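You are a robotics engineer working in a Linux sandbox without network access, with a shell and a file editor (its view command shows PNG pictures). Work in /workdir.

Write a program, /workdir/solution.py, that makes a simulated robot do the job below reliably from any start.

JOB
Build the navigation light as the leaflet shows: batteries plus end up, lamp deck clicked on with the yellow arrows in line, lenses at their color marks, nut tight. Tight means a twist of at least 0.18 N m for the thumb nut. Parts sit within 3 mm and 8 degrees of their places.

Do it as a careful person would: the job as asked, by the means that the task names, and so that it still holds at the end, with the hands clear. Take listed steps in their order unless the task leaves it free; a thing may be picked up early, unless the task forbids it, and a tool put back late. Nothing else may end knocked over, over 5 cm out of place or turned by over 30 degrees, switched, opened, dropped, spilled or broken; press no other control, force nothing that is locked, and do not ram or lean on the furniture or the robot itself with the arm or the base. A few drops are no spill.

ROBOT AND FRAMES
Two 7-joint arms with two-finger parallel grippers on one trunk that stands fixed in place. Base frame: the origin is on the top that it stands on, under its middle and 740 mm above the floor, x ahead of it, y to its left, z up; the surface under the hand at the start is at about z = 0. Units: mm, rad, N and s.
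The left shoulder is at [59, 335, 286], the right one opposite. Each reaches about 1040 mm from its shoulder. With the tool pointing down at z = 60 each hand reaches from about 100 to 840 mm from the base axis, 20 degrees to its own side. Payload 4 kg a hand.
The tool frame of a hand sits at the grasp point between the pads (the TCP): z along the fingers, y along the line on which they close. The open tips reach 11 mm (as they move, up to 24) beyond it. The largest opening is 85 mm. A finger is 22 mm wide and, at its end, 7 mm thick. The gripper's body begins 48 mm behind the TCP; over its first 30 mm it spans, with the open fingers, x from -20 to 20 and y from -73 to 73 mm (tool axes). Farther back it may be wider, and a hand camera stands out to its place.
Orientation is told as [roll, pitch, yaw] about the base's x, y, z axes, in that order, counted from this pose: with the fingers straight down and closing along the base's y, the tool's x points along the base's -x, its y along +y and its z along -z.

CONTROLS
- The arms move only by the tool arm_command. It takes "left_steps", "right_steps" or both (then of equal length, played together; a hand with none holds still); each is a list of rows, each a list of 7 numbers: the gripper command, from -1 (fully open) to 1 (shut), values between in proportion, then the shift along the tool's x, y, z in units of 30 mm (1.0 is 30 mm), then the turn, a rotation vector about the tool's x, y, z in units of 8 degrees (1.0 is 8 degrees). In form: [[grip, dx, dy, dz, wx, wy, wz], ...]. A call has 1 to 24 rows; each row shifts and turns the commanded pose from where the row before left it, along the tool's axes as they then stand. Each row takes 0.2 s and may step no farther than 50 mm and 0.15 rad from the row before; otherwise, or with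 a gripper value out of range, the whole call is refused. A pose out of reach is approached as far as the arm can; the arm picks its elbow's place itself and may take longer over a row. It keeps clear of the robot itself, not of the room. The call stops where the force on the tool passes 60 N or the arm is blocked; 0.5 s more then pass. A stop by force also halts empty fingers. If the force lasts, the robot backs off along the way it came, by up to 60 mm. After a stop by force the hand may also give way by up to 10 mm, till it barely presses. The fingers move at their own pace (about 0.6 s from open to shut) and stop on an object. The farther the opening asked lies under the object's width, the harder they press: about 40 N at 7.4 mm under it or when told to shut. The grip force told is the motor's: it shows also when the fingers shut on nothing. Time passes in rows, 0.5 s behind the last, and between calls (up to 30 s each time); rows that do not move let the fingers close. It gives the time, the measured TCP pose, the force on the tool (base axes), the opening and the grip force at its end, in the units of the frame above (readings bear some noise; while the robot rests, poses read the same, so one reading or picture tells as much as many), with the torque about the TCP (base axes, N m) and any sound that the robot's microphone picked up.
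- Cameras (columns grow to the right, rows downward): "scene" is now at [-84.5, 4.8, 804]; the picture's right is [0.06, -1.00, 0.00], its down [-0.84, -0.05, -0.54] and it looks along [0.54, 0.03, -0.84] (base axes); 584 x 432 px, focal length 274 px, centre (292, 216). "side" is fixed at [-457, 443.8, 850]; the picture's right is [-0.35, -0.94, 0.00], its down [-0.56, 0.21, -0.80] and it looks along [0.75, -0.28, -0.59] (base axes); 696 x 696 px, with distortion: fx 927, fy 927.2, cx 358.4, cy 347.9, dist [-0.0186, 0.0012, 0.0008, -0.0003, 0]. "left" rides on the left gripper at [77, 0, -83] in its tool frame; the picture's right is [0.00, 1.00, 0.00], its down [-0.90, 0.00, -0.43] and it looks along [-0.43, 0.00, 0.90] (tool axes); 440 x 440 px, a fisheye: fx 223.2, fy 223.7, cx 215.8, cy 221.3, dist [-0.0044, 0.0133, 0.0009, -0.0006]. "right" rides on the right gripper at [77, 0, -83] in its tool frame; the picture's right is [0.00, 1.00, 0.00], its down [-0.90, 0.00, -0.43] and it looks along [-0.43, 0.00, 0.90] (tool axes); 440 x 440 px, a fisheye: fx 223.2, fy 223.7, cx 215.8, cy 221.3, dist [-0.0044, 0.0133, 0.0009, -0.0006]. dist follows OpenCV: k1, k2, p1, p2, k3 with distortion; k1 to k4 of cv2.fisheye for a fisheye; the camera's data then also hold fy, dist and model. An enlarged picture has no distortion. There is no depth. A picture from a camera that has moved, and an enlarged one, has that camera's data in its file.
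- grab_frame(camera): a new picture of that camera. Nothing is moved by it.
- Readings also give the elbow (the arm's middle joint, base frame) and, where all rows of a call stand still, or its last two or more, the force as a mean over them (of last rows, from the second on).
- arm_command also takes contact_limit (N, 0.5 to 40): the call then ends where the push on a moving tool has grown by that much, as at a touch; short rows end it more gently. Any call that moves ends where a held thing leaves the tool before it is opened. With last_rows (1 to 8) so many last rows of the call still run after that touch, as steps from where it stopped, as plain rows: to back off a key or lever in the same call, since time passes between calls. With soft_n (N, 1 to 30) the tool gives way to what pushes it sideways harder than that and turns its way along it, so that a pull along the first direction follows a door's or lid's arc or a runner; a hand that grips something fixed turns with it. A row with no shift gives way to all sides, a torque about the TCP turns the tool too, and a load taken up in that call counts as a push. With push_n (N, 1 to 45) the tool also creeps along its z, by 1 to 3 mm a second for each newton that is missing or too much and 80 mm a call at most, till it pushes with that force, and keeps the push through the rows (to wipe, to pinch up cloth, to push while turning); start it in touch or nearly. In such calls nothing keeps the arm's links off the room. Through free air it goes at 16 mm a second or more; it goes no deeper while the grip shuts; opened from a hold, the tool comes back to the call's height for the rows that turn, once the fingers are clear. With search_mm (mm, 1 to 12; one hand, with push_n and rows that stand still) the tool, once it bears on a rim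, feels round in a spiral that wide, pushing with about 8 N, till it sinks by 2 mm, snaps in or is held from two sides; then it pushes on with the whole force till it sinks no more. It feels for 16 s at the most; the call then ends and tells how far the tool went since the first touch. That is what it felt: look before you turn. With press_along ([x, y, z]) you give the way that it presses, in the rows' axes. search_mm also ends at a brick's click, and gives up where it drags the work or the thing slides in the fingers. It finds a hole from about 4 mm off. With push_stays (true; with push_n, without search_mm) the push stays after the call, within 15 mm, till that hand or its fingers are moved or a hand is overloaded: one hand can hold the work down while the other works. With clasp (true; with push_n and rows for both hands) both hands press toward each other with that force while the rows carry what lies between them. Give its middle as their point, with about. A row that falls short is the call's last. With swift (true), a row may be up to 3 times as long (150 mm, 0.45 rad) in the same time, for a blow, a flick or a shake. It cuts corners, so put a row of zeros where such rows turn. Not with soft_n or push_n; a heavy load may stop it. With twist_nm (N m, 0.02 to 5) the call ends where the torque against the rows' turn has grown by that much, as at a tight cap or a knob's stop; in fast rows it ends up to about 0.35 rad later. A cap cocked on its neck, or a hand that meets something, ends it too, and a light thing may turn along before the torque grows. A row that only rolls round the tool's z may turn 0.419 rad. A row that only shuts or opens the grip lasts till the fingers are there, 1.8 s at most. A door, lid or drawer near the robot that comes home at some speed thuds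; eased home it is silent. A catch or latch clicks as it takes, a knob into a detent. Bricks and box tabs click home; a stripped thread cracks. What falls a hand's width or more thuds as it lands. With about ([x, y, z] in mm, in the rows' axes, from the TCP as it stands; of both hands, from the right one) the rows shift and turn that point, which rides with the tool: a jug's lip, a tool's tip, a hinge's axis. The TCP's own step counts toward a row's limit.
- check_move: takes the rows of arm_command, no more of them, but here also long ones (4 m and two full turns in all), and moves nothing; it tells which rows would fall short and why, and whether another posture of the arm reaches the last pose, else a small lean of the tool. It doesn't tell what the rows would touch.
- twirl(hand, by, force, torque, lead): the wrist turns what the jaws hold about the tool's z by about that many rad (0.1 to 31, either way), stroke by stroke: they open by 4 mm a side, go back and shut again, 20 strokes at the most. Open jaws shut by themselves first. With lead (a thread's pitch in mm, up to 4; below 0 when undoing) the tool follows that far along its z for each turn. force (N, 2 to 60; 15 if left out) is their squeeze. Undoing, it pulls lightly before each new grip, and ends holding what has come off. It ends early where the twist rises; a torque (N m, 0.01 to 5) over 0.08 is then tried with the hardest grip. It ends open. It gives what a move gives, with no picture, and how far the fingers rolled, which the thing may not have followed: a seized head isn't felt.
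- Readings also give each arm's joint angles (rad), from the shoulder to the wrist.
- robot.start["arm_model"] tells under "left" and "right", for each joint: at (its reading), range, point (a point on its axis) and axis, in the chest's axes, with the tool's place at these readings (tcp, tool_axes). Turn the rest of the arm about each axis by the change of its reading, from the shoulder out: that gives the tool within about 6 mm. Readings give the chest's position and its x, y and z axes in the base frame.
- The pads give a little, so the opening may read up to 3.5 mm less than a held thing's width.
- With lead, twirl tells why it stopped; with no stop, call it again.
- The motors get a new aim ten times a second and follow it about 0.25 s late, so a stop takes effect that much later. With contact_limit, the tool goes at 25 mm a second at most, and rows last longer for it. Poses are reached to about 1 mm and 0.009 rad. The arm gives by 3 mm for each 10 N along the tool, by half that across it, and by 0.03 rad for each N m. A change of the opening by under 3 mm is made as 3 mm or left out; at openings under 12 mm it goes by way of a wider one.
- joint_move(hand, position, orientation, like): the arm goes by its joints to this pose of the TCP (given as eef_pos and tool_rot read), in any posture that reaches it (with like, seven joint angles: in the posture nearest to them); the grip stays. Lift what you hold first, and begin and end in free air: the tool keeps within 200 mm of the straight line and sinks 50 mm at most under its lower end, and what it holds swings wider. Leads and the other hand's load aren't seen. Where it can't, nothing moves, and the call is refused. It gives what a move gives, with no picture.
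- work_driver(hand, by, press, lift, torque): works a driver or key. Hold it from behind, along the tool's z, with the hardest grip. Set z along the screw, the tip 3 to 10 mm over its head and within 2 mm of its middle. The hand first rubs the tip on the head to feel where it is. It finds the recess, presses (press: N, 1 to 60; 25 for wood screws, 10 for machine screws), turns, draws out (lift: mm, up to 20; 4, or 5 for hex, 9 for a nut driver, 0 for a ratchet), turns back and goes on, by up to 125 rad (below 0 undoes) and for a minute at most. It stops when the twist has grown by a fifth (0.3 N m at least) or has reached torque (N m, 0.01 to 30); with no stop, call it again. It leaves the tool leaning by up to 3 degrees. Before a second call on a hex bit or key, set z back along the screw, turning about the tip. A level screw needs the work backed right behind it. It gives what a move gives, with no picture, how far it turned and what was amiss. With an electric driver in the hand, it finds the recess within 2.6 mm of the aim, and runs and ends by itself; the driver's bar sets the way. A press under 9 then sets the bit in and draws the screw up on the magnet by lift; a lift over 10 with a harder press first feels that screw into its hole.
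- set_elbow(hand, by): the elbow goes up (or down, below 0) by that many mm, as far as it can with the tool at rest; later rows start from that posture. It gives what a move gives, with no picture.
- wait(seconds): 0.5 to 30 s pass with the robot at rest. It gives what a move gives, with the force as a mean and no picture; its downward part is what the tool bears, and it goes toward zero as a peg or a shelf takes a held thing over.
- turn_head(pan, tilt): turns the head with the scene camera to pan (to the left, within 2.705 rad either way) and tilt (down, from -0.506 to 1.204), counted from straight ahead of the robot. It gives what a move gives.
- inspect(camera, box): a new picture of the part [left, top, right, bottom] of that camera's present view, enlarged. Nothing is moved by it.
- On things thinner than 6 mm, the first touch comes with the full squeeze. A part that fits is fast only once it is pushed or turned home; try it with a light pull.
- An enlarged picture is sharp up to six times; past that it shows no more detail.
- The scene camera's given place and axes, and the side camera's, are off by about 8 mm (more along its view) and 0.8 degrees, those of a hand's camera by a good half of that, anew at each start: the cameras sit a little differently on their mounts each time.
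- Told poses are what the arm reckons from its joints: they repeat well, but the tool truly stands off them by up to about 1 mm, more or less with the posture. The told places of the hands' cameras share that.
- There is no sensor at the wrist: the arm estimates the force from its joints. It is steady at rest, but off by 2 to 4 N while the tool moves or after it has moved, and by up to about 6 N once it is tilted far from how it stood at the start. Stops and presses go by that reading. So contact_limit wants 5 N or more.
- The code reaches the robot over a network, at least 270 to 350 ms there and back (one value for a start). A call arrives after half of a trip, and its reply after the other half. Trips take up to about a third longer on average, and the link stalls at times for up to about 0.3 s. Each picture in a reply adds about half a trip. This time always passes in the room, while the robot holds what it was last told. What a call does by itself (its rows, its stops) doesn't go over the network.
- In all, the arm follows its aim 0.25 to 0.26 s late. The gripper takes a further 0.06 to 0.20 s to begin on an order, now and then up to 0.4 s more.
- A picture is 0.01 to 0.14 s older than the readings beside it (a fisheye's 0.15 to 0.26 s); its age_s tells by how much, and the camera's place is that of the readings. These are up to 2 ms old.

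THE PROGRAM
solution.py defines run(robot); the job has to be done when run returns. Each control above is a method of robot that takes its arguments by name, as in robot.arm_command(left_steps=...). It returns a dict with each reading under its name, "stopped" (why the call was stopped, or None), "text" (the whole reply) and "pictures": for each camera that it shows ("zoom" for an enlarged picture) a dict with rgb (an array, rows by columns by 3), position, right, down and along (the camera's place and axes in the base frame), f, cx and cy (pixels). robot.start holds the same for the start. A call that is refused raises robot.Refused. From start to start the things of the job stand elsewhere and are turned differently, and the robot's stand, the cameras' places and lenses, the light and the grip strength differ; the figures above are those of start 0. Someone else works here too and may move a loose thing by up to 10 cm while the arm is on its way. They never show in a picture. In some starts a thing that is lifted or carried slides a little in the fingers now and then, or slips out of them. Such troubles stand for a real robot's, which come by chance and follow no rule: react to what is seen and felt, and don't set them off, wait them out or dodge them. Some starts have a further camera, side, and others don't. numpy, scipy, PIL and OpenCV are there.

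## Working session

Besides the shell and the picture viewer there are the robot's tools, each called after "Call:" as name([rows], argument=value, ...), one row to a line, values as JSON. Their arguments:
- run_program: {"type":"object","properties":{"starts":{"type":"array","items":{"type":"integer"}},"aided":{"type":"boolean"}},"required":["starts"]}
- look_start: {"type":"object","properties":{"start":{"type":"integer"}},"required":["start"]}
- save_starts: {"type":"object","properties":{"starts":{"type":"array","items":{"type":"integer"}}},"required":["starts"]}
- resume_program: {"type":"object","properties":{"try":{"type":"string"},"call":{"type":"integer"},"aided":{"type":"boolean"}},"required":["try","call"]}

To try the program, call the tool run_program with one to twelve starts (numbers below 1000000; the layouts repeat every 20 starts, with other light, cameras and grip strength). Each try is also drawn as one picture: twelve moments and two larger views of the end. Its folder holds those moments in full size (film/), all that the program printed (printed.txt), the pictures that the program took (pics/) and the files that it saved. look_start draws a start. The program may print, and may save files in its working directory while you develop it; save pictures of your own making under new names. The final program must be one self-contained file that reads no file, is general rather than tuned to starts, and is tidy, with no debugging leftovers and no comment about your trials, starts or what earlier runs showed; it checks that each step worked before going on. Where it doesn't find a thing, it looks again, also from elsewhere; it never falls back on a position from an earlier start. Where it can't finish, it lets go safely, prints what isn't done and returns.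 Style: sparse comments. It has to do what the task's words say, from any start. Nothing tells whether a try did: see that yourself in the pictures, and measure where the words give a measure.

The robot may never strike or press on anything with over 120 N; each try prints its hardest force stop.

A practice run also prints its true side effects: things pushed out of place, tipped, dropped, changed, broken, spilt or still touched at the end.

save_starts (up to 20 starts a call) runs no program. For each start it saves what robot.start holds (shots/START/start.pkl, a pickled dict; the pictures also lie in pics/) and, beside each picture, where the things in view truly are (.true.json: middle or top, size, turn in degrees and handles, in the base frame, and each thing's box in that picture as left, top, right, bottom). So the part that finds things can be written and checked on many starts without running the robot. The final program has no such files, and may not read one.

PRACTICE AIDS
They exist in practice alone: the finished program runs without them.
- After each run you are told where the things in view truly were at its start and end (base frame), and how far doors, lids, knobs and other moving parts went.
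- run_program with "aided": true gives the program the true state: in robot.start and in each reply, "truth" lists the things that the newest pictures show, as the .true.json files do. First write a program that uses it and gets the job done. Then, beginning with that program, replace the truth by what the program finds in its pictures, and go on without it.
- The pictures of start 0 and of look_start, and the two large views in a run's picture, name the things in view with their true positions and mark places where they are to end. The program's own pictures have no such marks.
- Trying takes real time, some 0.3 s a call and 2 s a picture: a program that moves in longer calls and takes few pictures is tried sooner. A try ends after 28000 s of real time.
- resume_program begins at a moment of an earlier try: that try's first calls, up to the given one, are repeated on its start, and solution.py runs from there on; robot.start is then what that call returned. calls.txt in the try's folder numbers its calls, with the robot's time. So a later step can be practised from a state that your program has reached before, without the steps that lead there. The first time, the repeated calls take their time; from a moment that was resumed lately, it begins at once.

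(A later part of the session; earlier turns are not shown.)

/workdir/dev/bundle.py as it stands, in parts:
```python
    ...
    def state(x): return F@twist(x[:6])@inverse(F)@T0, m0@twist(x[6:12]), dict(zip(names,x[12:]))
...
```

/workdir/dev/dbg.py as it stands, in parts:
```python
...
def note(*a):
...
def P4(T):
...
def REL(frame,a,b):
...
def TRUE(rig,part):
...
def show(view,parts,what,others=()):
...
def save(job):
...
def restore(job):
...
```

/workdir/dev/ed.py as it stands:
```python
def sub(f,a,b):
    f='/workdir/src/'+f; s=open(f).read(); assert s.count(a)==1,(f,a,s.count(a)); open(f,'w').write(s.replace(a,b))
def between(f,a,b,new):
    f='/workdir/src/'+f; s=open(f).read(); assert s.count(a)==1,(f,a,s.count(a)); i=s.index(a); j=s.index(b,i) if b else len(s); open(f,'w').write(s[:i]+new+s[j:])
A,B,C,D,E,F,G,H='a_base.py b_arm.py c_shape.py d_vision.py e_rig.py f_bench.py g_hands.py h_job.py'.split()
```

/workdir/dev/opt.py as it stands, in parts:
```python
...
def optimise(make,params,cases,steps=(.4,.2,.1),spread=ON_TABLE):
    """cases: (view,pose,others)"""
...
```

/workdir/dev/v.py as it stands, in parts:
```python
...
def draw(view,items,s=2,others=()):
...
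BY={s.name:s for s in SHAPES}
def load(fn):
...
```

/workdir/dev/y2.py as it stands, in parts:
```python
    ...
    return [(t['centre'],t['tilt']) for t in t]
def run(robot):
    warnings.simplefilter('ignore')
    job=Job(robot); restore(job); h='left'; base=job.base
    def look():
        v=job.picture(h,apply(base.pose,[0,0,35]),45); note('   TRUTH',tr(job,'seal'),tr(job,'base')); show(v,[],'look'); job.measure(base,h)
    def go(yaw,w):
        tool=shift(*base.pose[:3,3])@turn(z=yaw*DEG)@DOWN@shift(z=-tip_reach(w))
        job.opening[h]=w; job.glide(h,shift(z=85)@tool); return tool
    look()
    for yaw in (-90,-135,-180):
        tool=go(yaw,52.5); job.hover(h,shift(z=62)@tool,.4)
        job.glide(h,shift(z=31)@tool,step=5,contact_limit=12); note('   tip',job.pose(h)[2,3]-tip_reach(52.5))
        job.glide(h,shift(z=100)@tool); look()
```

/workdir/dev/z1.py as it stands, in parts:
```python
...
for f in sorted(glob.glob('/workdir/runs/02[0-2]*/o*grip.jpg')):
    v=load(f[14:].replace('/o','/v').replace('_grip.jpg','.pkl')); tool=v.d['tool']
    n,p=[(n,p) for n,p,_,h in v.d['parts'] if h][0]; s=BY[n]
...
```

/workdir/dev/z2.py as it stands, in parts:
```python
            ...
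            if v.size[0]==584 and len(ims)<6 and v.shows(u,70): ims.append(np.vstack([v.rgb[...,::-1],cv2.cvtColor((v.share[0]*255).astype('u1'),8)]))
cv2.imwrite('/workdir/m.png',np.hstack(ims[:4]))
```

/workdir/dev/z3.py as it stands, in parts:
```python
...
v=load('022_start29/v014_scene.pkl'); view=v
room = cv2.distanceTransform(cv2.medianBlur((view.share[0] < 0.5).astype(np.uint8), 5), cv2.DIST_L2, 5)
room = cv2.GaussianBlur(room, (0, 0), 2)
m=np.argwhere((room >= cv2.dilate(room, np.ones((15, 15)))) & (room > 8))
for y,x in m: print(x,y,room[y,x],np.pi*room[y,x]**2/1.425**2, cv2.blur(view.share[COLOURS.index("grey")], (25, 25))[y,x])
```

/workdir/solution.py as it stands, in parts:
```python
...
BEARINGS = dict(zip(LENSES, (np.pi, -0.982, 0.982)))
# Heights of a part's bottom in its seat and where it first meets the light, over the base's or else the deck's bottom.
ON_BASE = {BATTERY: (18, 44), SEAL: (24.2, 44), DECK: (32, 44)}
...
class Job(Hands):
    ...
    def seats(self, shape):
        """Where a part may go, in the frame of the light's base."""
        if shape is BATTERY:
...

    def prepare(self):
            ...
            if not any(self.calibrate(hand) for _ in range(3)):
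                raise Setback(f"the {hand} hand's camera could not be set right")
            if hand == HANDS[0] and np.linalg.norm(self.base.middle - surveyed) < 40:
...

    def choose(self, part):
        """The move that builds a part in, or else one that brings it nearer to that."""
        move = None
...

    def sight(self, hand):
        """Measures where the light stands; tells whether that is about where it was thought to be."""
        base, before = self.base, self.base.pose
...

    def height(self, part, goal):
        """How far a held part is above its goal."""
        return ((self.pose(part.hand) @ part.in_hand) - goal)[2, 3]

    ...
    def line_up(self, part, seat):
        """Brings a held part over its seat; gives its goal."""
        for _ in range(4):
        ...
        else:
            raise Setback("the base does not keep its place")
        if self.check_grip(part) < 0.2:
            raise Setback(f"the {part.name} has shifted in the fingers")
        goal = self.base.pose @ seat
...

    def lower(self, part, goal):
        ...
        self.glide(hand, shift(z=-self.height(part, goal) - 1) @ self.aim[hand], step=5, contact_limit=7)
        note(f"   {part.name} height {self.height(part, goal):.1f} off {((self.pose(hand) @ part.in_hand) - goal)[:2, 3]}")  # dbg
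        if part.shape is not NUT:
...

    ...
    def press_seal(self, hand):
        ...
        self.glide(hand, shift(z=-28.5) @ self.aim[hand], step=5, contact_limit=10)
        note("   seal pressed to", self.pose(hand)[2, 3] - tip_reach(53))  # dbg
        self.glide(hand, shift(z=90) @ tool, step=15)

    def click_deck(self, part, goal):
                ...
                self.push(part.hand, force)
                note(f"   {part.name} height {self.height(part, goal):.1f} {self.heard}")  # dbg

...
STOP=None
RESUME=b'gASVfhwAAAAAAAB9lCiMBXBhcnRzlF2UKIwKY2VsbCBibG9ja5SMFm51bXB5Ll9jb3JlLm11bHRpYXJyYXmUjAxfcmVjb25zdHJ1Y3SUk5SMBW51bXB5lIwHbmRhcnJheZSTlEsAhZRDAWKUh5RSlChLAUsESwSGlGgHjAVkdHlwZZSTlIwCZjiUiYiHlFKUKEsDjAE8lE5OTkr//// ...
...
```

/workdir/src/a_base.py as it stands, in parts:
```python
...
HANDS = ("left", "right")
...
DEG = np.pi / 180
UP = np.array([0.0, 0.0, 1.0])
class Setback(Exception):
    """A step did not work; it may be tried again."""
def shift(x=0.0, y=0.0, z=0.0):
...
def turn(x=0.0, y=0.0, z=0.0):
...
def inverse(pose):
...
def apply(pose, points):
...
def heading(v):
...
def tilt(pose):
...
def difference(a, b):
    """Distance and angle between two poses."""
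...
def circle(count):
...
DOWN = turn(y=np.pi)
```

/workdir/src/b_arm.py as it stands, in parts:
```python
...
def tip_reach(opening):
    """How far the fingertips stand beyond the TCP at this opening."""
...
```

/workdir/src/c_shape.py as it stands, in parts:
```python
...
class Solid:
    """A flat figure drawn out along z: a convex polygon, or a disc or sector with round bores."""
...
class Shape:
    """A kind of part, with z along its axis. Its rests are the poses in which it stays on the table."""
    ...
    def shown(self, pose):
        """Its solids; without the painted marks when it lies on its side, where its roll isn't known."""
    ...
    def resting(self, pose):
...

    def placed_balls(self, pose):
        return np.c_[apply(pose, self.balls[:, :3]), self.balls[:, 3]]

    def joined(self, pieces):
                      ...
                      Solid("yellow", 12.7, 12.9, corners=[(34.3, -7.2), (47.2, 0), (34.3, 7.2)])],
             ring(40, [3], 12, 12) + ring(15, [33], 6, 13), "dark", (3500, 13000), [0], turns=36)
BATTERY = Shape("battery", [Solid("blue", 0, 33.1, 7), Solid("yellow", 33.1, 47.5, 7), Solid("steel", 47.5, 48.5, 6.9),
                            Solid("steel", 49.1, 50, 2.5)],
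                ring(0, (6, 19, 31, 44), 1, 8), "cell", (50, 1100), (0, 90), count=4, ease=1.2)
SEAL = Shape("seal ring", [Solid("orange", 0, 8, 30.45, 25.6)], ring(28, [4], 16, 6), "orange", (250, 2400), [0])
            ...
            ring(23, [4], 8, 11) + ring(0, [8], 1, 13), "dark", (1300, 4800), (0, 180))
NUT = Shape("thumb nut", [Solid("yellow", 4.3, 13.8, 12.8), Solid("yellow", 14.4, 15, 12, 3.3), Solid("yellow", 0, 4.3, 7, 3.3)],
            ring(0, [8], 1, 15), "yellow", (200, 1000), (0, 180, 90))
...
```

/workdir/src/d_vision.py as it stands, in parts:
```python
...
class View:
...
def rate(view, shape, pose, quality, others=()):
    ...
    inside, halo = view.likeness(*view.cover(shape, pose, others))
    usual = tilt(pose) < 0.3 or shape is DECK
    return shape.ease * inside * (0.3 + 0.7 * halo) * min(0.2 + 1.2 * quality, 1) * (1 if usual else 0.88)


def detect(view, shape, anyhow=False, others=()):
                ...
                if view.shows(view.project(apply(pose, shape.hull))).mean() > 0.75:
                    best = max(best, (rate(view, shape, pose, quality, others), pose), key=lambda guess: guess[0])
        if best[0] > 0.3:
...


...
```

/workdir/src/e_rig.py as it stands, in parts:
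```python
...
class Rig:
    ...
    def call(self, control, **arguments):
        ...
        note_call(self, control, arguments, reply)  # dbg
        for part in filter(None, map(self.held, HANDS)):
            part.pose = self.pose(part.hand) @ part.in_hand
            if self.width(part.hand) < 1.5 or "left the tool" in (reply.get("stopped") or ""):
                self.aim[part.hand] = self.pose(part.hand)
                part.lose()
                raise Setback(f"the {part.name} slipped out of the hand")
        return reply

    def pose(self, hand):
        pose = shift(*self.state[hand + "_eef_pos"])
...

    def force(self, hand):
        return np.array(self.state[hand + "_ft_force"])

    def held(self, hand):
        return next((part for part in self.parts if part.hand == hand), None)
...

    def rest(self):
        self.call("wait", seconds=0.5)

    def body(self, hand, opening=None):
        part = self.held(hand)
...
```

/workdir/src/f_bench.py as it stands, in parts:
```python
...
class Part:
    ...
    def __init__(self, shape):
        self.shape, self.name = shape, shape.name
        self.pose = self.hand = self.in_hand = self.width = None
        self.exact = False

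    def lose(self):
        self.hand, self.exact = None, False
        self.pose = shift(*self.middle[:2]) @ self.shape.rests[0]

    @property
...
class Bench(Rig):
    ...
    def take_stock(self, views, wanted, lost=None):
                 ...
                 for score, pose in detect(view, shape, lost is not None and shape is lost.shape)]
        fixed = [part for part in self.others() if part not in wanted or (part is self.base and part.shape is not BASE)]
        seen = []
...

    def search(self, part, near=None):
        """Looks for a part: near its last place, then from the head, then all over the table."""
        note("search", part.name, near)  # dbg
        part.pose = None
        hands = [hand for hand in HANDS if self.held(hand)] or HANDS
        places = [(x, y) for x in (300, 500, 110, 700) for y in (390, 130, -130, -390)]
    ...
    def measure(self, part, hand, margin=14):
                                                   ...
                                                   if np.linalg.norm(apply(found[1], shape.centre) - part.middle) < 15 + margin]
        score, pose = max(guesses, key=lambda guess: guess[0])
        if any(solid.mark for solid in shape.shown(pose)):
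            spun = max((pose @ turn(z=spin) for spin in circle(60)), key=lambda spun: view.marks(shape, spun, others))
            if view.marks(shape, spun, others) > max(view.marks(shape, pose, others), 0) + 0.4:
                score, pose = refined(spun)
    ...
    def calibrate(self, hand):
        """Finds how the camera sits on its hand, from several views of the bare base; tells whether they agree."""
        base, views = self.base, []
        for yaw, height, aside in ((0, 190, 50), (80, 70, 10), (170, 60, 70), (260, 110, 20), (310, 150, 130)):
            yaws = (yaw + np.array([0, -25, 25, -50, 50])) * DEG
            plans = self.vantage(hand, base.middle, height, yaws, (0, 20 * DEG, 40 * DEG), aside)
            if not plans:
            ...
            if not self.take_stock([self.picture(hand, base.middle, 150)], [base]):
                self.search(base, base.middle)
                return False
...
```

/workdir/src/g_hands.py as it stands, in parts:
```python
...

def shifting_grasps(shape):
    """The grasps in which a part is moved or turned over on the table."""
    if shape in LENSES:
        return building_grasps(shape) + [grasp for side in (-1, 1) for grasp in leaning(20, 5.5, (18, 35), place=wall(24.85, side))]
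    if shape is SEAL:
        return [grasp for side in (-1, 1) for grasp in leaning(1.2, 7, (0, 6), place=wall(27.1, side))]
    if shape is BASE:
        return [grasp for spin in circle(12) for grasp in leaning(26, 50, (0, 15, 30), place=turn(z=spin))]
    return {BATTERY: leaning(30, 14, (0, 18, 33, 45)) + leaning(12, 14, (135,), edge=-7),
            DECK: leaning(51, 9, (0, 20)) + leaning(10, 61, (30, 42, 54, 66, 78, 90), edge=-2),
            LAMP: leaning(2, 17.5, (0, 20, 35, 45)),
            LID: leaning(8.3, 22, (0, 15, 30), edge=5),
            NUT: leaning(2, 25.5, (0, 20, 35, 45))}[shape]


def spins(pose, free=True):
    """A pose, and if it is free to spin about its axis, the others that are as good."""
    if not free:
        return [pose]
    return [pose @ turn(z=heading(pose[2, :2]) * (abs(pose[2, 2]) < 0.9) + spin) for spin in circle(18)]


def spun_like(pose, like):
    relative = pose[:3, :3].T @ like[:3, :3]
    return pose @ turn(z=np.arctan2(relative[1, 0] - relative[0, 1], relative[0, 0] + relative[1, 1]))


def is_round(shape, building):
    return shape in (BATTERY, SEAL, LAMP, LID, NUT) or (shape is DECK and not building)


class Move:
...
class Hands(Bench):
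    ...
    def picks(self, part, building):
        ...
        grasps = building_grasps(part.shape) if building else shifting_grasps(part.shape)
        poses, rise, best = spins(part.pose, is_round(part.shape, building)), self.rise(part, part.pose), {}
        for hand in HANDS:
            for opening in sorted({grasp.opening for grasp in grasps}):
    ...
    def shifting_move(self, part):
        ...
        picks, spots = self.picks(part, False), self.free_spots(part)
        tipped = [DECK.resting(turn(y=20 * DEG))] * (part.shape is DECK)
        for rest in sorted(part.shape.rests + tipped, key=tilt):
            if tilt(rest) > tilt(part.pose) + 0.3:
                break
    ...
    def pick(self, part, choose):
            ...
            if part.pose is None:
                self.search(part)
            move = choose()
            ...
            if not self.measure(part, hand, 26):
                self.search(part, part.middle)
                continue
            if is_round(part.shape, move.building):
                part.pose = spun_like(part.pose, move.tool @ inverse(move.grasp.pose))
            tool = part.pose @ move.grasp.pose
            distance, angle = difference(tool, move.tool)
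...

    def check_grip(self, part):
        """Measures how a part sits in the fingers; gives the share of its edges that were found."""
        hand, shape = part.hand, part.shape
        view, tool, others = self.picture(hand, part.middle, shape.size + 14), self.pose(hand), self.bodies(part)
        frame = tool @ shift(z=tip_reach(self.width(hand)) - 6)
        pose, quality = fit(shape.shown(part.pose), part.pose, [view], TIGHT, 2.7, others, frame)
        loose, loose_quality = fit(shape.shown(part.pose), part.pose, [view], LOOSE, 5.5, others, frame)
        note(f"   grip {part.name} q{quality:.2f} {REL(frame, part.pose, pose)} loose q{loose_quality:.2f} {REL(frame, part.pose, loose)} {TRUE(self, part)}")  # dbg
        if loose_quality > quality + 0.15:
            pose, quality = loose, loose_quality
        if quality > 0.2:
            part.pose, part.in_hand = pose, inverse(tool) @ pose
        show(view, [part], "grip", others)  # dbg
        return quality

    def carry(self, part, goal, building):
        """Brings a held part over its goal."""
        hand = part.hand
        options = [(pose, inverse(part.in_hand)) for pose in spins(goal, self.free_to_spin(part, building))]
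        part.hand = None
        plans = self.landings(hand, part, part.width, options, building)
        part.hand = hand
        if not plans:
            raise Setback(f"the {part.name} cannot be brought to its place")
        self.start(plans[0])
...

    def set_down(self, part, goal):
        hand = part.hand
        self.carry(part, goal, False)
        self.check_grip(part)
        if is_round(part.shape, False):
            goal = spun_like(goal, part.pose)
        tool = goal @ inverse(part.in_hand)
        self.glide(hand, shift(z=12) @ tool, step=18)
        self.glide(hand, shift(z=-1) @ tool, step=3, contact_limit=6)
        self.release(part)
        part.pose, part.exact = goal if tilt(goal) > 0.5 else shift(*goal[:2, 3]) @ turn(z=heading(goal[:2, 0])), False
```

```bash
cd /workdir/dev && python - <<'X'
from ed import *
sub(D,'''        room = cv2.distanceTransform(cv2.medianBlur((view.share[0] < 0.5).astype(np.uint8), 5), cv2.DIST_L2, 5)
        room = cv2.GaussianBlur(room, (0, 0), 2)
''','''        mask = cv2.medianBlur((view.share[0] < 0.5).astype(np.uint8), 5)
        count, labels, stats, _ = cv2.connectedComponentsWithStats(1 - mask)
        mask[stats[labels, 4] < 400] = 1
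        room = cv2.GaussianBlur(cv2.distanceTransform(mask, cv2.DIST_L2, 5), (0, 0), 2)
''')
sub(D,'count, labels, stats, _ = cv2.connectedComponentsWithStats(1 - mask)','_, labels, stats, _ = cv2.connectedComponentsWithStats(1 - mask)')
sub(C,'"dark", (3500, 13000)','"dark", (2600, 13000)')
X
python z2.py | cut -c1-200; cat > z4.py <<'X'
from v import *
for f,n in (('023_start27/v386_right.pkl','thumb nut'),('023_start27/v383_right.pkl','thumb nut'),('023_start27/v374_right.pkl','thumb nut'),('023_start27/v372_right.pkl','thumb nut'),('023_start27/v351_right.pkl','lid')):
    v=load(f); s=BY[n]; p=v.poses[n] if v.poses[n] is not None else shift(353,-170)
    if '372' in f: p=shift(374.8,-195.5)
    if '351' in f: p=shift(297.6,-87.5)
    out=[]
    for r in s.rests[:2]:
        pose=shift(*p[:2,3])@r
        pose,q=fit(s.solids,pose,[v],reach=5.5,frame=shift(*apply(pose,s.centre))); out.append((round(q,2),round(rate(v,s,pose,q),2),pose[:2,3]))
    print(f,out)
X
python z4.py
```

```text
v007_scene.pkl [268.8  194.59] 0.30502706174524796 [[272, 197], [583, 418]] [(np.float64(0.77), array([376.8 ,  67.34]))]
v014_scene.pkl [384.07  89.82] 1.4250051802416432 [[398, 103]] [(np.float64(0.93), array([376.6 ,  67.28]))]
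v018_scene.pkl [373.78 343.48] 1.5875096445518153 [[389, 359]] [(np.float64(0.93), array([376.48,  67.21]))]
v007_scene.pkl [280.92 212.44] 0.253254058957997 [[465, 180], [280, 212], [504, 281], [511, 299], [518, 327], [527, 352], [540, 358], [551, 398], [561, 431]] [(np.float64(0.82), array([324.51,  45.42]
v013_scene.pkl [ 31.2  168.42] 1.4786254751308336 [[28, 167]] []
v014_scene.pkl [428.2  168.42] 1.4786254751308336 [[425, 167], [583, 358]] [(np.float64(0.83), array([326.06,  45.34]))]
v017_scene.pkl [ 54.6  407.82] 1.4786254751308336 [[37, 431]] []
v018_scene.pkl [410.7  407.82] 1.4786254751308336 [[407, 414]] []
023_start27/v386_right.pkl [(np.float64(0.61), np.float64(0.82), array([ 354.79, -172.44])), (np.float64(0.71), np.float64(0.81), array([ 353.38, -172.07]))]
023_start27/v383_right.pkl [(np.float64(0.76), np.float64(0.86), array([ 353.42, -170.28])), (np.float64(0.75), np.float64(0.77), array([ 352.84, -171.42]))]
023_start27/v374_right.pkl [(np.float64(0.78), np.float64(0.92), array([ 374.97, -195.86])), (np.float64(0.62), np.float64(0.78), array([ 373.58, -195.42]))]
023_start27/v372_right.pkl [(np.float64(0.84), np.float64(0.93), array([ 374.75, -195.52])), (np.float64(0.65), np.float64(0.81), array([ 373.1 , -195.08]))]
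023_start27/v351_right.pkl [(np.float64(0.69), np.float64(0.97), array([297.63, -87.51])), (np.float64(0.26), np.float64(0.39), array([298.79, -88.91]))]
```

```bash
cd /workdir/dev && cat > z5.py <<'X'
from opt import *
def make(z0,rc,b,k0,k1,rf,h): return [Solid("yellow",k0,k1,12.8),Solid("yellow",z0,h,rf,b),Solid("yellow",0,z0,rc,b)]
cs=[]
v=load('023_start27/v386_right.pkl'); cs.append((v,shift(353.4,-172.1,15)@turn(y=np.pi),[]))
v=load('023_start27/v393_right.pkl'); p=v.poses['thumb nut']; cs.append((v,p@shift(0,0,15)@turn(y=np.pi),[]))
v=load('023_start27/v374_right.pkl'); cs.append((v,shift(375,-195.9),[]))
v=load('023_start27/v372_right.pkl'); cs.append((v,shift(374.8,-195.5),[]))
f=glob.glob('/workdir/runs/024_start27/o*grip.jpg')[0]; v=load(f[14:].replace('/o','/v').replace('_grip.jpg','.pkl')); cs.append((v,v.poses['thumb nut'],[]))
par,c=optimise(make,[4.3,7,3.3,5.1,14,12,15],cs,spread=np.array([3,3,.3,.003,.003,.003]))
ims=[]
for w,pp,_ in c:
    s=make(*par); sp=np.array([3,3,.3,.003,.003,.003])
    pose,q=fit(s,pp,[w],sp,2.7); _,q2=fit(s,pp@shift(0,0,par[-1])@turn(y=np.pi),[w],sp,5.5); print(round(q,2),round(q2,2))
    ims.append(cv2.resize(draw(w,[(s,pose,'')],2),(660,660)))
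cv2.imwrite('/workdir/m.png',np.hstack([ims[0],ims[1],ims[4]]))
X
python z5.py
```

```text
start [ 4.3  7.   3.3  5.1 14.  12.  15. ] 0.633
end   [ 3.7  7.4  3.3  5.1 13.5 12.  15. ] 0.703
0.8 0.66
0.92 0.58
0.82 0.73
0.84 0.71
0.93 0.46
```

View /workdir/m.png

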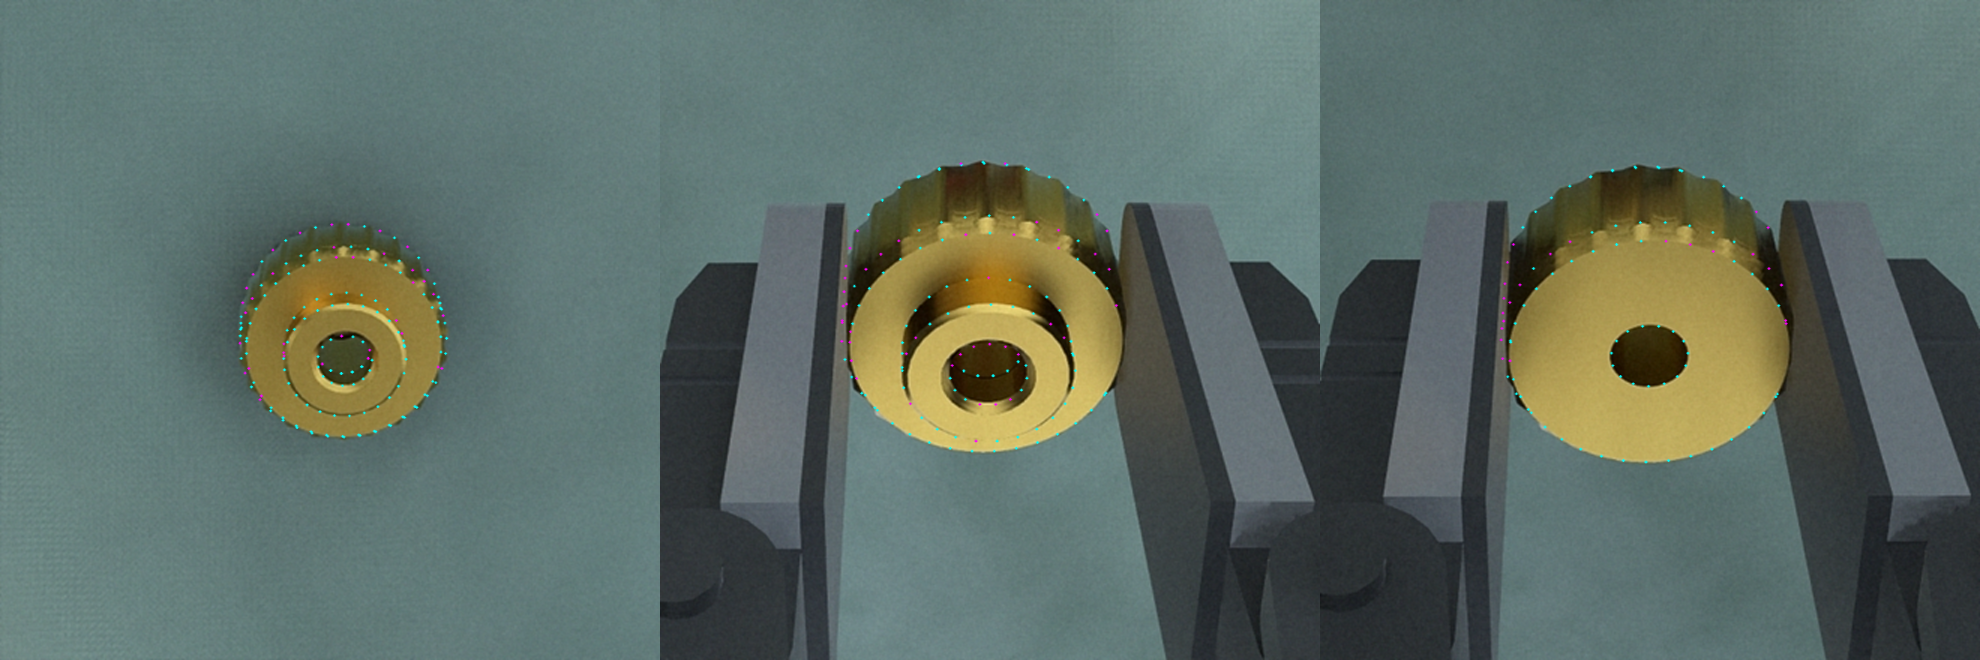

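```bash
cd /workdir/dev && cp -r ../src ../src_old2 && python - <<'X'
from ed import *
# shapes
sub(C,'''NUT = Shape("thumb nut", [Solid("yellow", 4.3, 13.8, 12.8), Solid("yellow", 14.4, 15, 12, 3.3), Solid("yellow", 0, 4.3, 7, 3.3)],''',
 '''NUT = Shape("thumb nut", [Solid("yellow", 5.1, 13.5, 12.8, 11), Solid("yellow", 3.7, 15, 12, 3.3), Solid("yellow", 0, 3.7, 7.4, 3.3)],'''.replace(', 12.8, 11)',', 12.8)'))
sub(C,'"cell", (50, 1100), (0, 90), count=4','"cell", (50, 1100), (0, 90, 180), count=4')
sub(C,'''    def placed_balls(self, pose):''','''    def upturned(self, pose):
        return pose @ shift(z=2 * self.centre[2]) @ turn(x=np.pi)

    def placed_balls(self, pose):''')
# vision
sub(D,'''    usual = tilt(pose) < 0.3 or shape is DECK
    return shape.ease * inside * (0.3 + 0.7 * halo) * min(0.2 + 1.2 * quality, 1) * (1 if usual else 0.88)''',
'''    return shape.ease * inside * (0.3 + 0.7 * halo) * np.interp(quality, (0, 0.6, 1), (0.2, 0.92, 1.1))''')
sub(D,'''                    best = max(best, (rate(view, shape, pose, quality, others), pose), key=lambda guess: guess[0])''',
'''                    usual = 1 if tilt(pose) < 0.3 or shape is DECK else 0.9
                    best = max(best, (usual * rate(view, shape, pose, quality, others), pose), key=lambda guess: guess[0])''')
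# rig
between(E,'        for part in filter(None, map(self.held, HANDS)):','        return reply\n\n    def pose','''        for part in filter(None, map(self.held, HANDS)):
            before, part.pose = part.middle, self.pose(part.hand) @ part.in_hand
            if self.width(part.hand) < 1.5 or "left the tool" in (reply.get("stopped") or ""):
                self.aim[part.hand] = self.pose(part.hand)
                part.lose(part.middle + np.clip(before - part.middle, -70, 70))
                raise Setback(f"the {part.name} slipped out of the hand")
''')
sub(E,'''    def rest(self):
        self.call("wait", seconds=0.5)

''','''    def roll(self, hand, angle, step=0.4, **options):
        """Turns the tool about its own axis; tells whether nothing stopped it."""
        count = int(abs(angle) / step) + 1
        return not self.rows(hand, [(0, 0, 0, 0, 0, angle / count)] * count, **options)["stopped"]

''')
sub(E,'''    def force(self, hand):
        return np.array(self.state[hand + "_ft_force"])

''','')
# bench
sub(F,'''        self.pose = self.hand = self.in_hand = self.width = None
        self.exact = False

    def lose(self):
        self.hand, self.exact = None, False
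        self.pose = shift(*self.middle[:2]) @ self.shape.rests[0]
''','''        self.pose = self.hand = self.in_hand = self.width = self.lost_near = None
        self.exact = False

    def lose(self, near):
        self.pose, self.hand, self.exact, self.lost_near = None, None, False, near
''')
sub(F,'''    def search(self, part, near=None):
        """Looks for a part: near its last place, then from the head, then all over the table."""
        note("search", part.name, near)  # dbg
        part.pose = None
''','''    def search(self, part):
        """Looks for a part: near its last place, then from the head, then all over the table."""
        if part.pose is not None:
            part.lose(part.middle)
        near = part.lost_near
        note("search", part.name, near)  # dbg
''')
sub(F,'self.search(base, base.middle)','self.search(base)')
sub(F,'''        score, pose = max(guesses, key=lambda guess: guess[0])
        if any''','''        score, pose = max(guesses, key=lambda guess: guess[0])
        if shape in (NUT, LID) and abs(pose[2, 2]) > 0.9:
            score, pose = max(refined(pose), refined(shape.upturned(pose), 5.5), key=lambda guess: guess[0])
        if any''')
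sub(F,'''fixed = [part for part in self.others() if part not in wanted or (part is self.base and part.shape is not BASE)]''','''fixed = [part for part in self.others() if part not in wanted or (part is self.base and part.shape is not BASE)]''')
# hands
between(G,'def shifting_grasps(shape):','def spins(','''def shifting_grasps(shape):
    """The grasps in which a part is moved or turned over on the table."""
    if shape in LENSES:
        span = shape.solids[0].span
        chord, foot = 55.2 * np.sin(span), 24.45 * np.cos(span)
        return (building_grasps(shape) + [grasp for side in (-1, 1) for grasp in leaning(20, 5.5, (18, 35), place=wall(24.85, side))]
                + leaning(9, chord, (45,), edge=foot + 13.7, cost=1) + leaning(9, chord, (45,), edge=5 - foot, place=turn(z=np.pi), cost=1))
    if shape is SEAL:
        return [grasp for side in (-1, 1) for grasp in leaning(1.2, 7, (0, 6), place=wall(27.1, side))]
    if shape is BASE:
        return [grasp for spin in circle(12) for grasp in leaning(26, 50, (0, 15, 30), place=turn(z=spin))]
    upturned = shape.upturned(np.eye(4))
    return {BATTERY: leaning(30, 14, (0, 18, 33, 45)) + leaning(24, 14, (45,), place=upturned),
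            DECK: leaning(51, 9, (0, 20)) + leaning(10, 61, (30, 42, 54, 66, 78, 90), edge=-2),
            LAMP: leaning(2, 17.5, (0, 20, 35, 45)),
            LID: leaning(8.3, 22, (0, 15, 30), edge=5) + leaning(4, 63, (38, 46, 54), edge=3, place=upturned),
            NUT: leaning(2, 25.5, (0, 20, 35, 45), edge=4) + leaning(1, 25.5, (45,), edge=4, place=upturned)}[shape]


def rests(shape):
    """The poses in which a part may be let go, the most upright first. From the tipped ones it falls upright."""
    tipped = {DECK: [20], LID: [68, 74]}.get(shape, [])
    return sorted(shape.rests + [shape.resting(turn(y=pitch * DEG)) for pitch in tipped], key=tilt)


def twins(shape, pose):
    """A pose, and the upturned one if the part is the same that way."""
    return [pose, shape.upturned(pose)] if shape in (LAMP, *LENSES) and abs(pose[2, 2]) < 0.5 else [pose]


''')
sub(G,'''        poses, rise, best = spins(part.pose, is_round(part.shape, building)), self.rise(part, part.pose), {}
''','''        poses = [pose for twin in twins(part.shape, part.pose) for pose in spins(twin, is_round(part.shape, building))]
        rise, best = self.rise(part, part.pose), {}
''')
sub(G,'''        tipped = [DECK.resting(turn(y=20 * DEG))] * (part.shape is DECK)
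        for rest in sorted(part.shape.rests + tipped, key=tilt):
''','''        for rest in rests(part.shape):
''')
sub(G,'self.search(part, part.middle)','self.search(part)')
sub(G,'''            if is_round(part.shape, move.building):
                part.pose = spun_like(part.pose, move.tool @ inverse(move.grasp.pose))
''','''            planned = move.tool @ inverse(move.grasp.pose)
            part.pose = max(twins(part.shape, part.pose), key=lambda pose: pose[:3, 2] @ planned[:3, 2])
            if is_round(part.shape, move.building):
                part.pose = spun_like(part.pose, planned)
''')
between(G,'    def check_grip(self, part):','    def carry(','''    def check_grip(self, part):
        """Measures how a part sits in the fingers; tells whether it was made out."""
        hand, shape = part.hand, part.shape
        view, tool, others = self.picture(hand, part.middle, shape.size + 14), self.pose(hand), self.bodies(part)
        frame = tool @ shift(z=tip_reach(self.width(hand)) - 6)

        def fitted(start, spread, reach, handicap):
            pose, quality = fit(shape.shown(start), start, [view], spread, reach, others, frame)
            note(f"   grip {part.name} q{quality:.2f} {REL(frame, part.pose, pose)} {TRUE(self, part) if not handicap else ''}")  # dbg
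            return quality - handicap, pose

        guesses = [fitted(part.pose, TIGHT, 2.7, 0), fitted(part.pose, LOOSE, 5.5, 0.13)]
        if shape in (NUT, LID):
            guesses.append(fitted(shape.upturned(part.pose), TIGHT, 4, 0.1))
        if max(quality for quality, _ in guesses) < 0.4:
            guesses += [fitted(frame @ shift(z=slide) @ turn(y=pitch * DEG) @ inverse(frame) @ part.pose, LOOSE, 4, 0.2)
                        for slide in (0, 6) for pitch in (-24, -12, 0, 12, 24)]
        quality, pose = max(guesses, key=lambda guess: guess[0])
        if quality > 0.2:
            part.pose, part.in_hand = pose, inverse(tool) @ pose
        show(view, [part], "grip", others)  # dbg
        return quality > 0.2

''')
between(G,'    def set_down(self, part, goal):',None,'''    def set_down(self, part, goal):
        hand = part.hand
        self.carry(part, goal, False)
        before = part.in_hand
        self.check_grip(part)
        if difference(before, part.in_hand)[1] > 0.1:
            self.carry(part, goal, False)
        if is_round(part.shape, False):
            goal = spun_like(goal, part.pose)
        tool = goal @ inverse(part.in_hand)
        self.glide(hand, shift(z=14) @ tool, step=18)
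        self.glide(hand, shift(z=-1) @ tool, step=3, contact_limit=6)
        self.release(part)
        if not any(abs(tilt(goal) - tilt(rest)) < 0.1 for rest in part.shape.rests):
            foot = min(apply(goal, part.shape.hull), key=lambda point: point[2])
            goal = shift(*foot[:2]) @ turn(z=heading(goal[:2, 2])) @ shift(-31)
        part.pose, part.exact = goal, False

    def put_aside(self, part):
        """Sets a held part down on a free spot, as upright as it can."""
        for goal in (goal for rest in rests(part.shape) for spot in self.free_spots(part)[:4]
                     for goal in self.table_goals(part, spot, rest)):
            try:
                return self.set_down(part, goal)
            except Setback:
                if not part.hand:
                    raise
        raise Setback(f"there is no place to put the {part.name}")

    def back_off(self, hand):
        """Lifts a hand, with what it holds, clear of the parts round it."""
        part, tool = self.held(hand), self.pose(hand)
        lowest = (apply(tool, self.body(hand)[:, :3])[:, 2] - self.body(hand)[:, 3]).min()
        tops = [other.top for other in self.others(part) if np.linalg.norm((other.middle - tool[:3, 3])[:2]) < 170]
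        if lowest < max(tops + [50]) + 12:
            self.aim[hand] = tool
            self.glide(hand, shift(z=max(tops + [50]) + 22 - lowest) @ tool, step=12)
''')
X
cat > ../src/h_job.py <<'X'


# ---------------------------------------------------------------- the job

ORDER = [BATTERY] * 4 + [SEAL, DECK, LAMP, *LENSES, LID, NUT]
BEARINGS = dict(zip(LENSES, (np.pi, -0.982, 0.982)))
# Heights of a part's bottom in its seat and where it first meets the light, over the base's or else the deck's bottom.
ON_BASE = {BATTERY: (18, 44), SEAL: (24.2, 44), DECK: (32, 44)}
ON_DECK = {LAMP: (49.2, 104), **dict.fromkeys(LENSES, (42.6, 49.6)), LID: (75.8, 104), NUT: (92, 104)}
LEVELS = {**ON_BASE, **ON_DECK}
SEATED = np.array([2, 2, 3, 0.03, 0.03, 0.1])
PITCH = 1.0
TWIST = 0.3


class Job(Hands):
    def __init__(self, robot):
        super().__init__(robot)
        self.built = []

    def seats(self, shape):
        """Where a part may go, in the frame of the light's base."""
        if shape is BATTERY:
            taken = [seat[:2, 3] for _, seat in self.built]
            return [shift(*hole, ON_BASE[shape][0]) @ turn(z=heading(hole)) for hole in HOLES
                    if all(np.linalg.norm(hole - other) > 7 for other in taken)]
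        if shape in ON_BASE:
            return [shift(z=ON_BASE[shape][0])]
        return [shift(z=ON_BASE[DECK][0] + ON_DECK[shape][0]) @ turn(z=BEARINGS.get(shape, 0))]

    def prepare(self):
        """Finds the parts, sets the hands' cameras right and sees that the base stands within easy reach."""
        for hand in HANDS:
            self.glide(hand, shift(z=430 - self.pose(hand)[2, 3]) @ self.pose(hand), step=45)
        surveyed = self.base.middle if self.base in self.survey() else None
        for hand in HANDS:
            if not any(self.calibrate(hand) for _ in range(3)):
                raise Setback(f"the {hand} hand's camera could not be set right")
            if hand == HANDS[0] and surveyed is not None and np.linalg.norm(self.base.middle - surveyed) < 30:
                self.correct_survey(self.base.middle - surveyed)
        for part in self.parts:
            if part.pose is None and part.shape is not BLOCK:
                self.search(part)

    def awkward(self):
        """Whether some seat is out of easy reach for both hands."""
        for shape in (BATTERY, SEAL, *LENSES):
            part = Part(shape)
            for seat in self.seats(shape):
                options = [(pose, grasp.pose) for grasp in building_grasps(shape)
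                           for pose in spins(self.base.pose @ seat, shape is SEAL)]
                plans = [plan for hand in HANDS for plan in self.landings(hand, part, 14, options, True)]
                if min([plan.cost for plan in plans], default=np.inf) > 1.5:
                    return True
        return False

    def choose(self, part):
        """The move that builds a part in, or else one that brings it nearer to that."""
        move = None
        if tilt(part.pose) < 0.3 and part is not self.base:
            goals = [self.base.pose @ seat for seat in self.seats(part.shape)]
            move = self.best_move(part, self.picks(part, True), goals, True)
        return move or self.shifting_move(part)

    def sight(self, hand):
        """Measures where the light stands; tells whether that is about where it was thought to be."""
        base, before = self.base, self.base.pose
        if not self.measure(base, hand):
            if not self.take_stock([self.picture(hand, base.middle, 200)], [base]):
                self.search(base)
            return False
        distance, angle = difference(before, base.pose)
        return distance < 12 and (angle < 0.2 or LID in dict(self.built))

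    def height(self, part, goal):
        """How far a held part is above its goal."""
        return ((self.pose(part.hand) @ part.in_hand) - goal)[2, 3]

    def push(self, hand, force, **options):
        return self.rows(hand, np.zeros((4, 6)), push_n=force, **options)

    def line_up(self, part, seat):
        """Brings a held part over its seat; gives its goal."""
        for _ in range(4):
            self.carry(part, self.base.pose @ seat, True)
            if self.sight(part.hand):
                break
        else:
            raise Setback("the base does not keep its place")
        if not self.check_grip(part) or tilt(part.pose) > 12 * DEG:
            raise Setback(f"the {part.name} has shifted in the fingers")
        goal = self.base.pose @ seat
        if self.free_to_spin(part, True):
            goal = spun_like(goal, part.pose)
        self.glide(part.hand, shift(z=self.height(part, goal)) @ goal @ inverse(part.in_hand), step=20)
        return goal

    def lower(self, part, goal, slack=2.5):
        """Lets a held part down into its seat, feeling for it if need be; tells whether it came within slack of it."""
        hand, tool = part.hand, goal @ inverse(part.in_hand)
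        bottom, entry = LEVELS[part.shape]
        if not self.glide(hand, shift(z=entry - bottom + 10) @ tool, step=5, contact_limit=9):
            return False
        self.hover(hand, shift(z=entry - bottom + 4) @ tool, 0.45)
        self.glide(hand, shift(z=-self.height(part, goal) - 1) @ self.aim[hand], step=5, contact_limit=7)
        note(f"   {part.name} height {self.height(part, goal):.1f} off {((self.pose(hand) @ part.in_hand) - goal)[:2, 3]}")  # dbg
        self.push(hand, 10)
        if self.height(part, goal) > slack:
            note(f"   {part.name} FEEL at {self.height(part, goal):.1f}")  # dbg
            self.push(hand, 10, search_mm=2.5)
        note(f"   {part.name} height {self.height(part, goal):.1f} off {((self.pose(hand) @ part.in_hand) - goal)[:2, 3]}")  # dbg
        return -4 < self.height(part, goal) < slack

    def seal_pose(self, hand):
        """How the seal ring lies on the base, in the base's frame; or None."""
        self.sight(hand)
        base, others = self.base.pose, [self.base.body]
        view = self.picture(hand, apply(base, (0, 0, 35)), 48)
        guesses = [shift(z=z) for z in (24.2, 28, 32, 36, 44)]
        guesses += [turn(z=yaw) @ shift(25.1, 0, 44 - 51.2 * np.sin(hang)) @ turn(y=hang) @ shift(-25.6)
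                    for hang in (8 * DEG, 15 * DEG, 22 * DEG) for yaw in circle(16)]
        guesses.sort(key=lambda guess: -view.likeness(*view.cover(SEAL, base @ guess, others))[0])
        fits = [fit(SEAL.solids, base @ guess, [view], np.array([0.7, 0.7, 3, 0.1, 0.1, 0.01]), 2.7, others) for guess in guesses[:5]]
        pose, quality = max(fits, key=lambda found: found[1])
        ring = Part(SEAL); ring.pose = pose; show(view, [ring], "seal", others); note(f"   seal q{quality:.2f} {P4(inverse(base) @ pose)} {TRUE(self, ring)}")  # dbg
        return inverse(base) @ pose if quality > 0.3 else None

    def press_seal(self, hand, pose):
        """Pushes the ring down with the fingertips, one of them on its high side."""
        over_holder = apply(pose, SEAL.hull)[:, 2].max() > 46
        opening, level = (46, 44) if over_holder else (53, 31.5)
        yaws = heading(pose[:2, 2]) + np.array([-0.5, 0.5]) * np.pi if tilt(pose) > 0.05 else circle(8)
        tools = [self.base.pose @ turn(z=yaw) @ DOWN @ shift(z=-tip_reach(opening)) for yaw in yaws]
        plans = self.plans(hand, [[shift(z=z) @ tool for z in (110, level)] for tool in tools], 0.0, opening, [self.base])
        if plans:
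            tool = tools[plans[0].index]
            self.start(plans[0])
            self.grip(hand, opening)
            self.hover(hand, shift(z=72) @ tool, 0.45)
            self.glide(hand, shift(z=level - 72) @ self.aim[hand], step=5, contact_limit=12)
            note("   seal pressed to", self.pose(hand)[2, 3] - tip_reach(opening))  # dbg
            self.glide(hand, shift(z=115) @ tool, step=18)

    def fit_seal(self, part, goal):
        """No finger fits between the ring and the batteries, so it is let go just over them and then pressed home."""
        hand = part.hand
        self.hover(hand, shift(z=self.base.top - 1 - goal[2, 3]) @ goal @ inverse(part.in_hand), 0.3)
        self.release(part, 45)
        part.lose(self.base.middle)
        for _ in range(5):
            pose = self.seal_pose(hand)
            if pose is None:
                raise Setback("the seal ring missed the base")
            if pose[2, 3] < ON_BASE[SEAL][0] + 2.5 and tilt(pose) < 5 * DEG:
                break
            self.press_seal(hand, pose)
        return True

    def click_deck(self, part, goal):
        self.heard.clear()
        self.lower(part, goal, 6)
        for force in (22, 34, 45):
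            if not self.heard and self.height(part, goal) < 6:
                self.push(part.hand, force)
                note(f"   {part.name} height {self.height(part, goal):.1f} {self.heard}")  # dbg
        return any("snap" in sound or "click" in sound for sound in self.heard)

    def screw_nut(self, part, goal):
        """Runs the nut down its thread, all but the last turn."""
        hand = part.hand
        if not self.lower(part, goal, 9):
            return False
        angle = 2 * np.pi * (self.height(part, goal) - 1) / PITCH
        part.hand, part.pose = None, goal
        for _ in range(3 * (angle > 1)):
            stopped = self.call("twirl", hand=hand, by=angle / 3, lead=PITCH, force=15, torque=TWIST)["stopped"]
            self.aim[hand], self.opening[hand] = self.pose(hand), part.width + 13
            if stopped:
                break
        self.tighten(part, hand)
        return True

    def tighten(self, nut, hand):
        """Turns the nut till the twist ends three strokes in a row. Pressing on it keeps the base from turning along."""
        arm, grasp, firm = self.arms[hand], building_grasps(NUT)[0], 0
        for _ in range(16):
            self.grip(hand, grasp.width + 13)
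            self.roll(hand, -1.4 - np.sign(arm.axes[6] @ arm.tool[:3, 2]) * self.joints(hand)[6])
            self.sight(hand)
            nut.pose = spun_like(self.base.pose @ self.seats(NUT)[0], self.pose(hand) @ inverse(grasp.pose))
            self.glide(hand, nut.pose @ grasp.pose @ turn(z=0.1))
            if abs(self.grip(hand, 0.0) - grasp.width) > 3:
                break
            self.push(hand, 12)
            before = self.pose(hand)
            self.roll(hand, 2.3, 0.1, push_n=12, twist_nm=TWIST)
            firm = firm + 1 if difference(before, self.pose(hand))[1] < 1.2 else 0
            note("   stroke", round(difference(before, self.pose(hand))[1], 2), [(t['name'][-4:], t['centre'], t['yaw']) for t in self.state.get('truth') or [] if 'nut' in t['name'] or 'base' in t['name']])  # dbg
            if firm == 3:
                break
        self.grip(hand, grasp.width + 13)
        self.glide(hand, self.pose(hand) @ shift(z=-60), step=15)
        if firm < 3:
            raise Setback("the thumb nut does not get tight")

    def insert(self, part, seat):
        """Puts a held part in its seat and lets go of it."""
        hand = part.hand
        put = {SEAL: self.fit_seal, DECK: self.click_deck, NUT: self.screw_nut}.get(part.shape, self.lower)
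        for _ in range(3):
            if put(part, self.line_up(part, seat)):
                break
            note("MISSED", part.name)  # dbg
            self.back_off(hand)
        else:
            raise Setback(f"the {part.name} does not go into its seat")
        if part.hand:
            self.release(part, 65)

    def confirm(self, part, seat, hand):
        """Sees that a part is in its seat, if need be from other sides."""
        shape = part.shape
        for side in (1, -1, 0):
            part.pose, part.exact = self.base.pose @ seat, True
            self.sight(hand)
            goal, others = self.base.pose @ seat, [self.base.body]
            view = self.picture(hand, apply(goal, shape.centre), shape.size + 14)
            part.pose, quality = fit(shape.solids, goal, [view], SEATED, 4, others)
            note(f"   confirm {part.name} q{quality:.2f} {P4(inverse(goal) @ part.pose)} {TRUE(self, part)}")  # dbg
            show(view, [part], "confirm", others)  # dbg
            distance, angle = difference(goal, part.pose)
            if quality > 0.33 and distance < 3 and angle < 8 * DEG:
                return
            yaws = heading((self.pose(hand) @ inverse(DOWN))[:, 0]) + side * np.array([1.2, 1.6, 2.0])
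            for plan in self.vantage(hand, (*self.base.middle[:2], self.base.top), 90, yaws, [0], 20)[:abs(side)]:
                self.start(plan)
        part.lose(self.base.middle)
        raise Setback(f"the {part.name} is not in its seat")

    def recover(self):
        """Gets the hands clear of the parts, and empty."""
        for hand in HANDS:
            try:
                self.back_off(hand)
                if self.held(hand):
                    self.put_aside(self.held(hand))
            except Setback:
                if self.held(hand):
                    raise

    def build_in(self, shape):
        reason = None
        for _ in range(10):
            try:
                if self.base.pose is None:
                    self.search(self.base)
                part = min((part for part in self.parts if part.shape is shape),
                           key=lambda part: 0 if part.pose is None else np.linalg.norm(part.middle - self.base.middle))
                if not self.built and self.awkward():
                    part = self.base
                move = self.pick(part, lambda: self.choose(part))
                if not move.building:
                    self.set_down(part, move.goal)
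                    continue
                seat = min(self.seats(shape), key=lambda seat: difference(self.base.pose @ seat, move.goal)[0])
                self.insert(part, seat)
                if shape is not SEAL:
                    self.confirm(part, seat, move.hand)
            except Setback as setback:
                note("SETBACK", setback)  # dbg
                reason = setback
                self.recover()
                continue
            self.parts.remove(part)
            self.built.append((shape, seat))
            self.base.shape = BASE.joined(self.built)
            return
        raise Setback(reason or f"the {shape.name} cannot be brought into reach")

    def withdraw(self):
        """Lets go of what is still held, on whatever lies under it, and parks the arms."""
        for hand in HANDS:
            try:
                part = self.held(hand)
                if part:
                    self.glide(hand, shift(z=-apply(part.pose, part.shape.hull)[:, 2].min()) @ self.pose(hand), 5, contact_limit=6)
                    self.release(part)
                self.back_off(hand)
                self.park(hand)
            except Setback as setback:
                print(f"The {hand} arm stays where it is: {setback}.")


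def run(robot):
    warnings.simplefilter("ignore")
    job = Job(robot)
    try:
        job.prepare()
        for shape in ORDER:
            job.build_in(shape)
    except Setback as setback:
        print(f"Not built in: {', '.join(shape.name for shape in ORDER[len(job.built):])}. Why: {setback}.")
    job.withdraw()
X
python - <<'X'
from ed import *
sub(F,'''        base, views = self.base, []
''','''        base, views = self.base, []
        if base.pose is None:
            self.search(base)
''')
s=open('dbg.py').read()
s+='''
def run(robot):
    warnings.simplefilter("ignore")
    job = Job(robot)
    try:
        job.prepare() if not RESUME else restore(job)
        for shape in ORDER[len(job.built):STOP]:
            save(job)
            hook(job,shape)
            job.build_in(shape)
        save(job)
        if STOP: return
    except Setback as setback:
        note('GAVE UP',setback); print(f"Not built in: {', '.join(shape.name for shape in ORDER[len(job.built):])}. Why: {setback}.")
    job.withdraw(); note('END',job.state['clock'],round(_time.time()-_T0))
def hook(job,shape): pass
'''
open('dbg.py','w').write(s)
X
cd .. && ./mk.py
```

```text
(no output)
```

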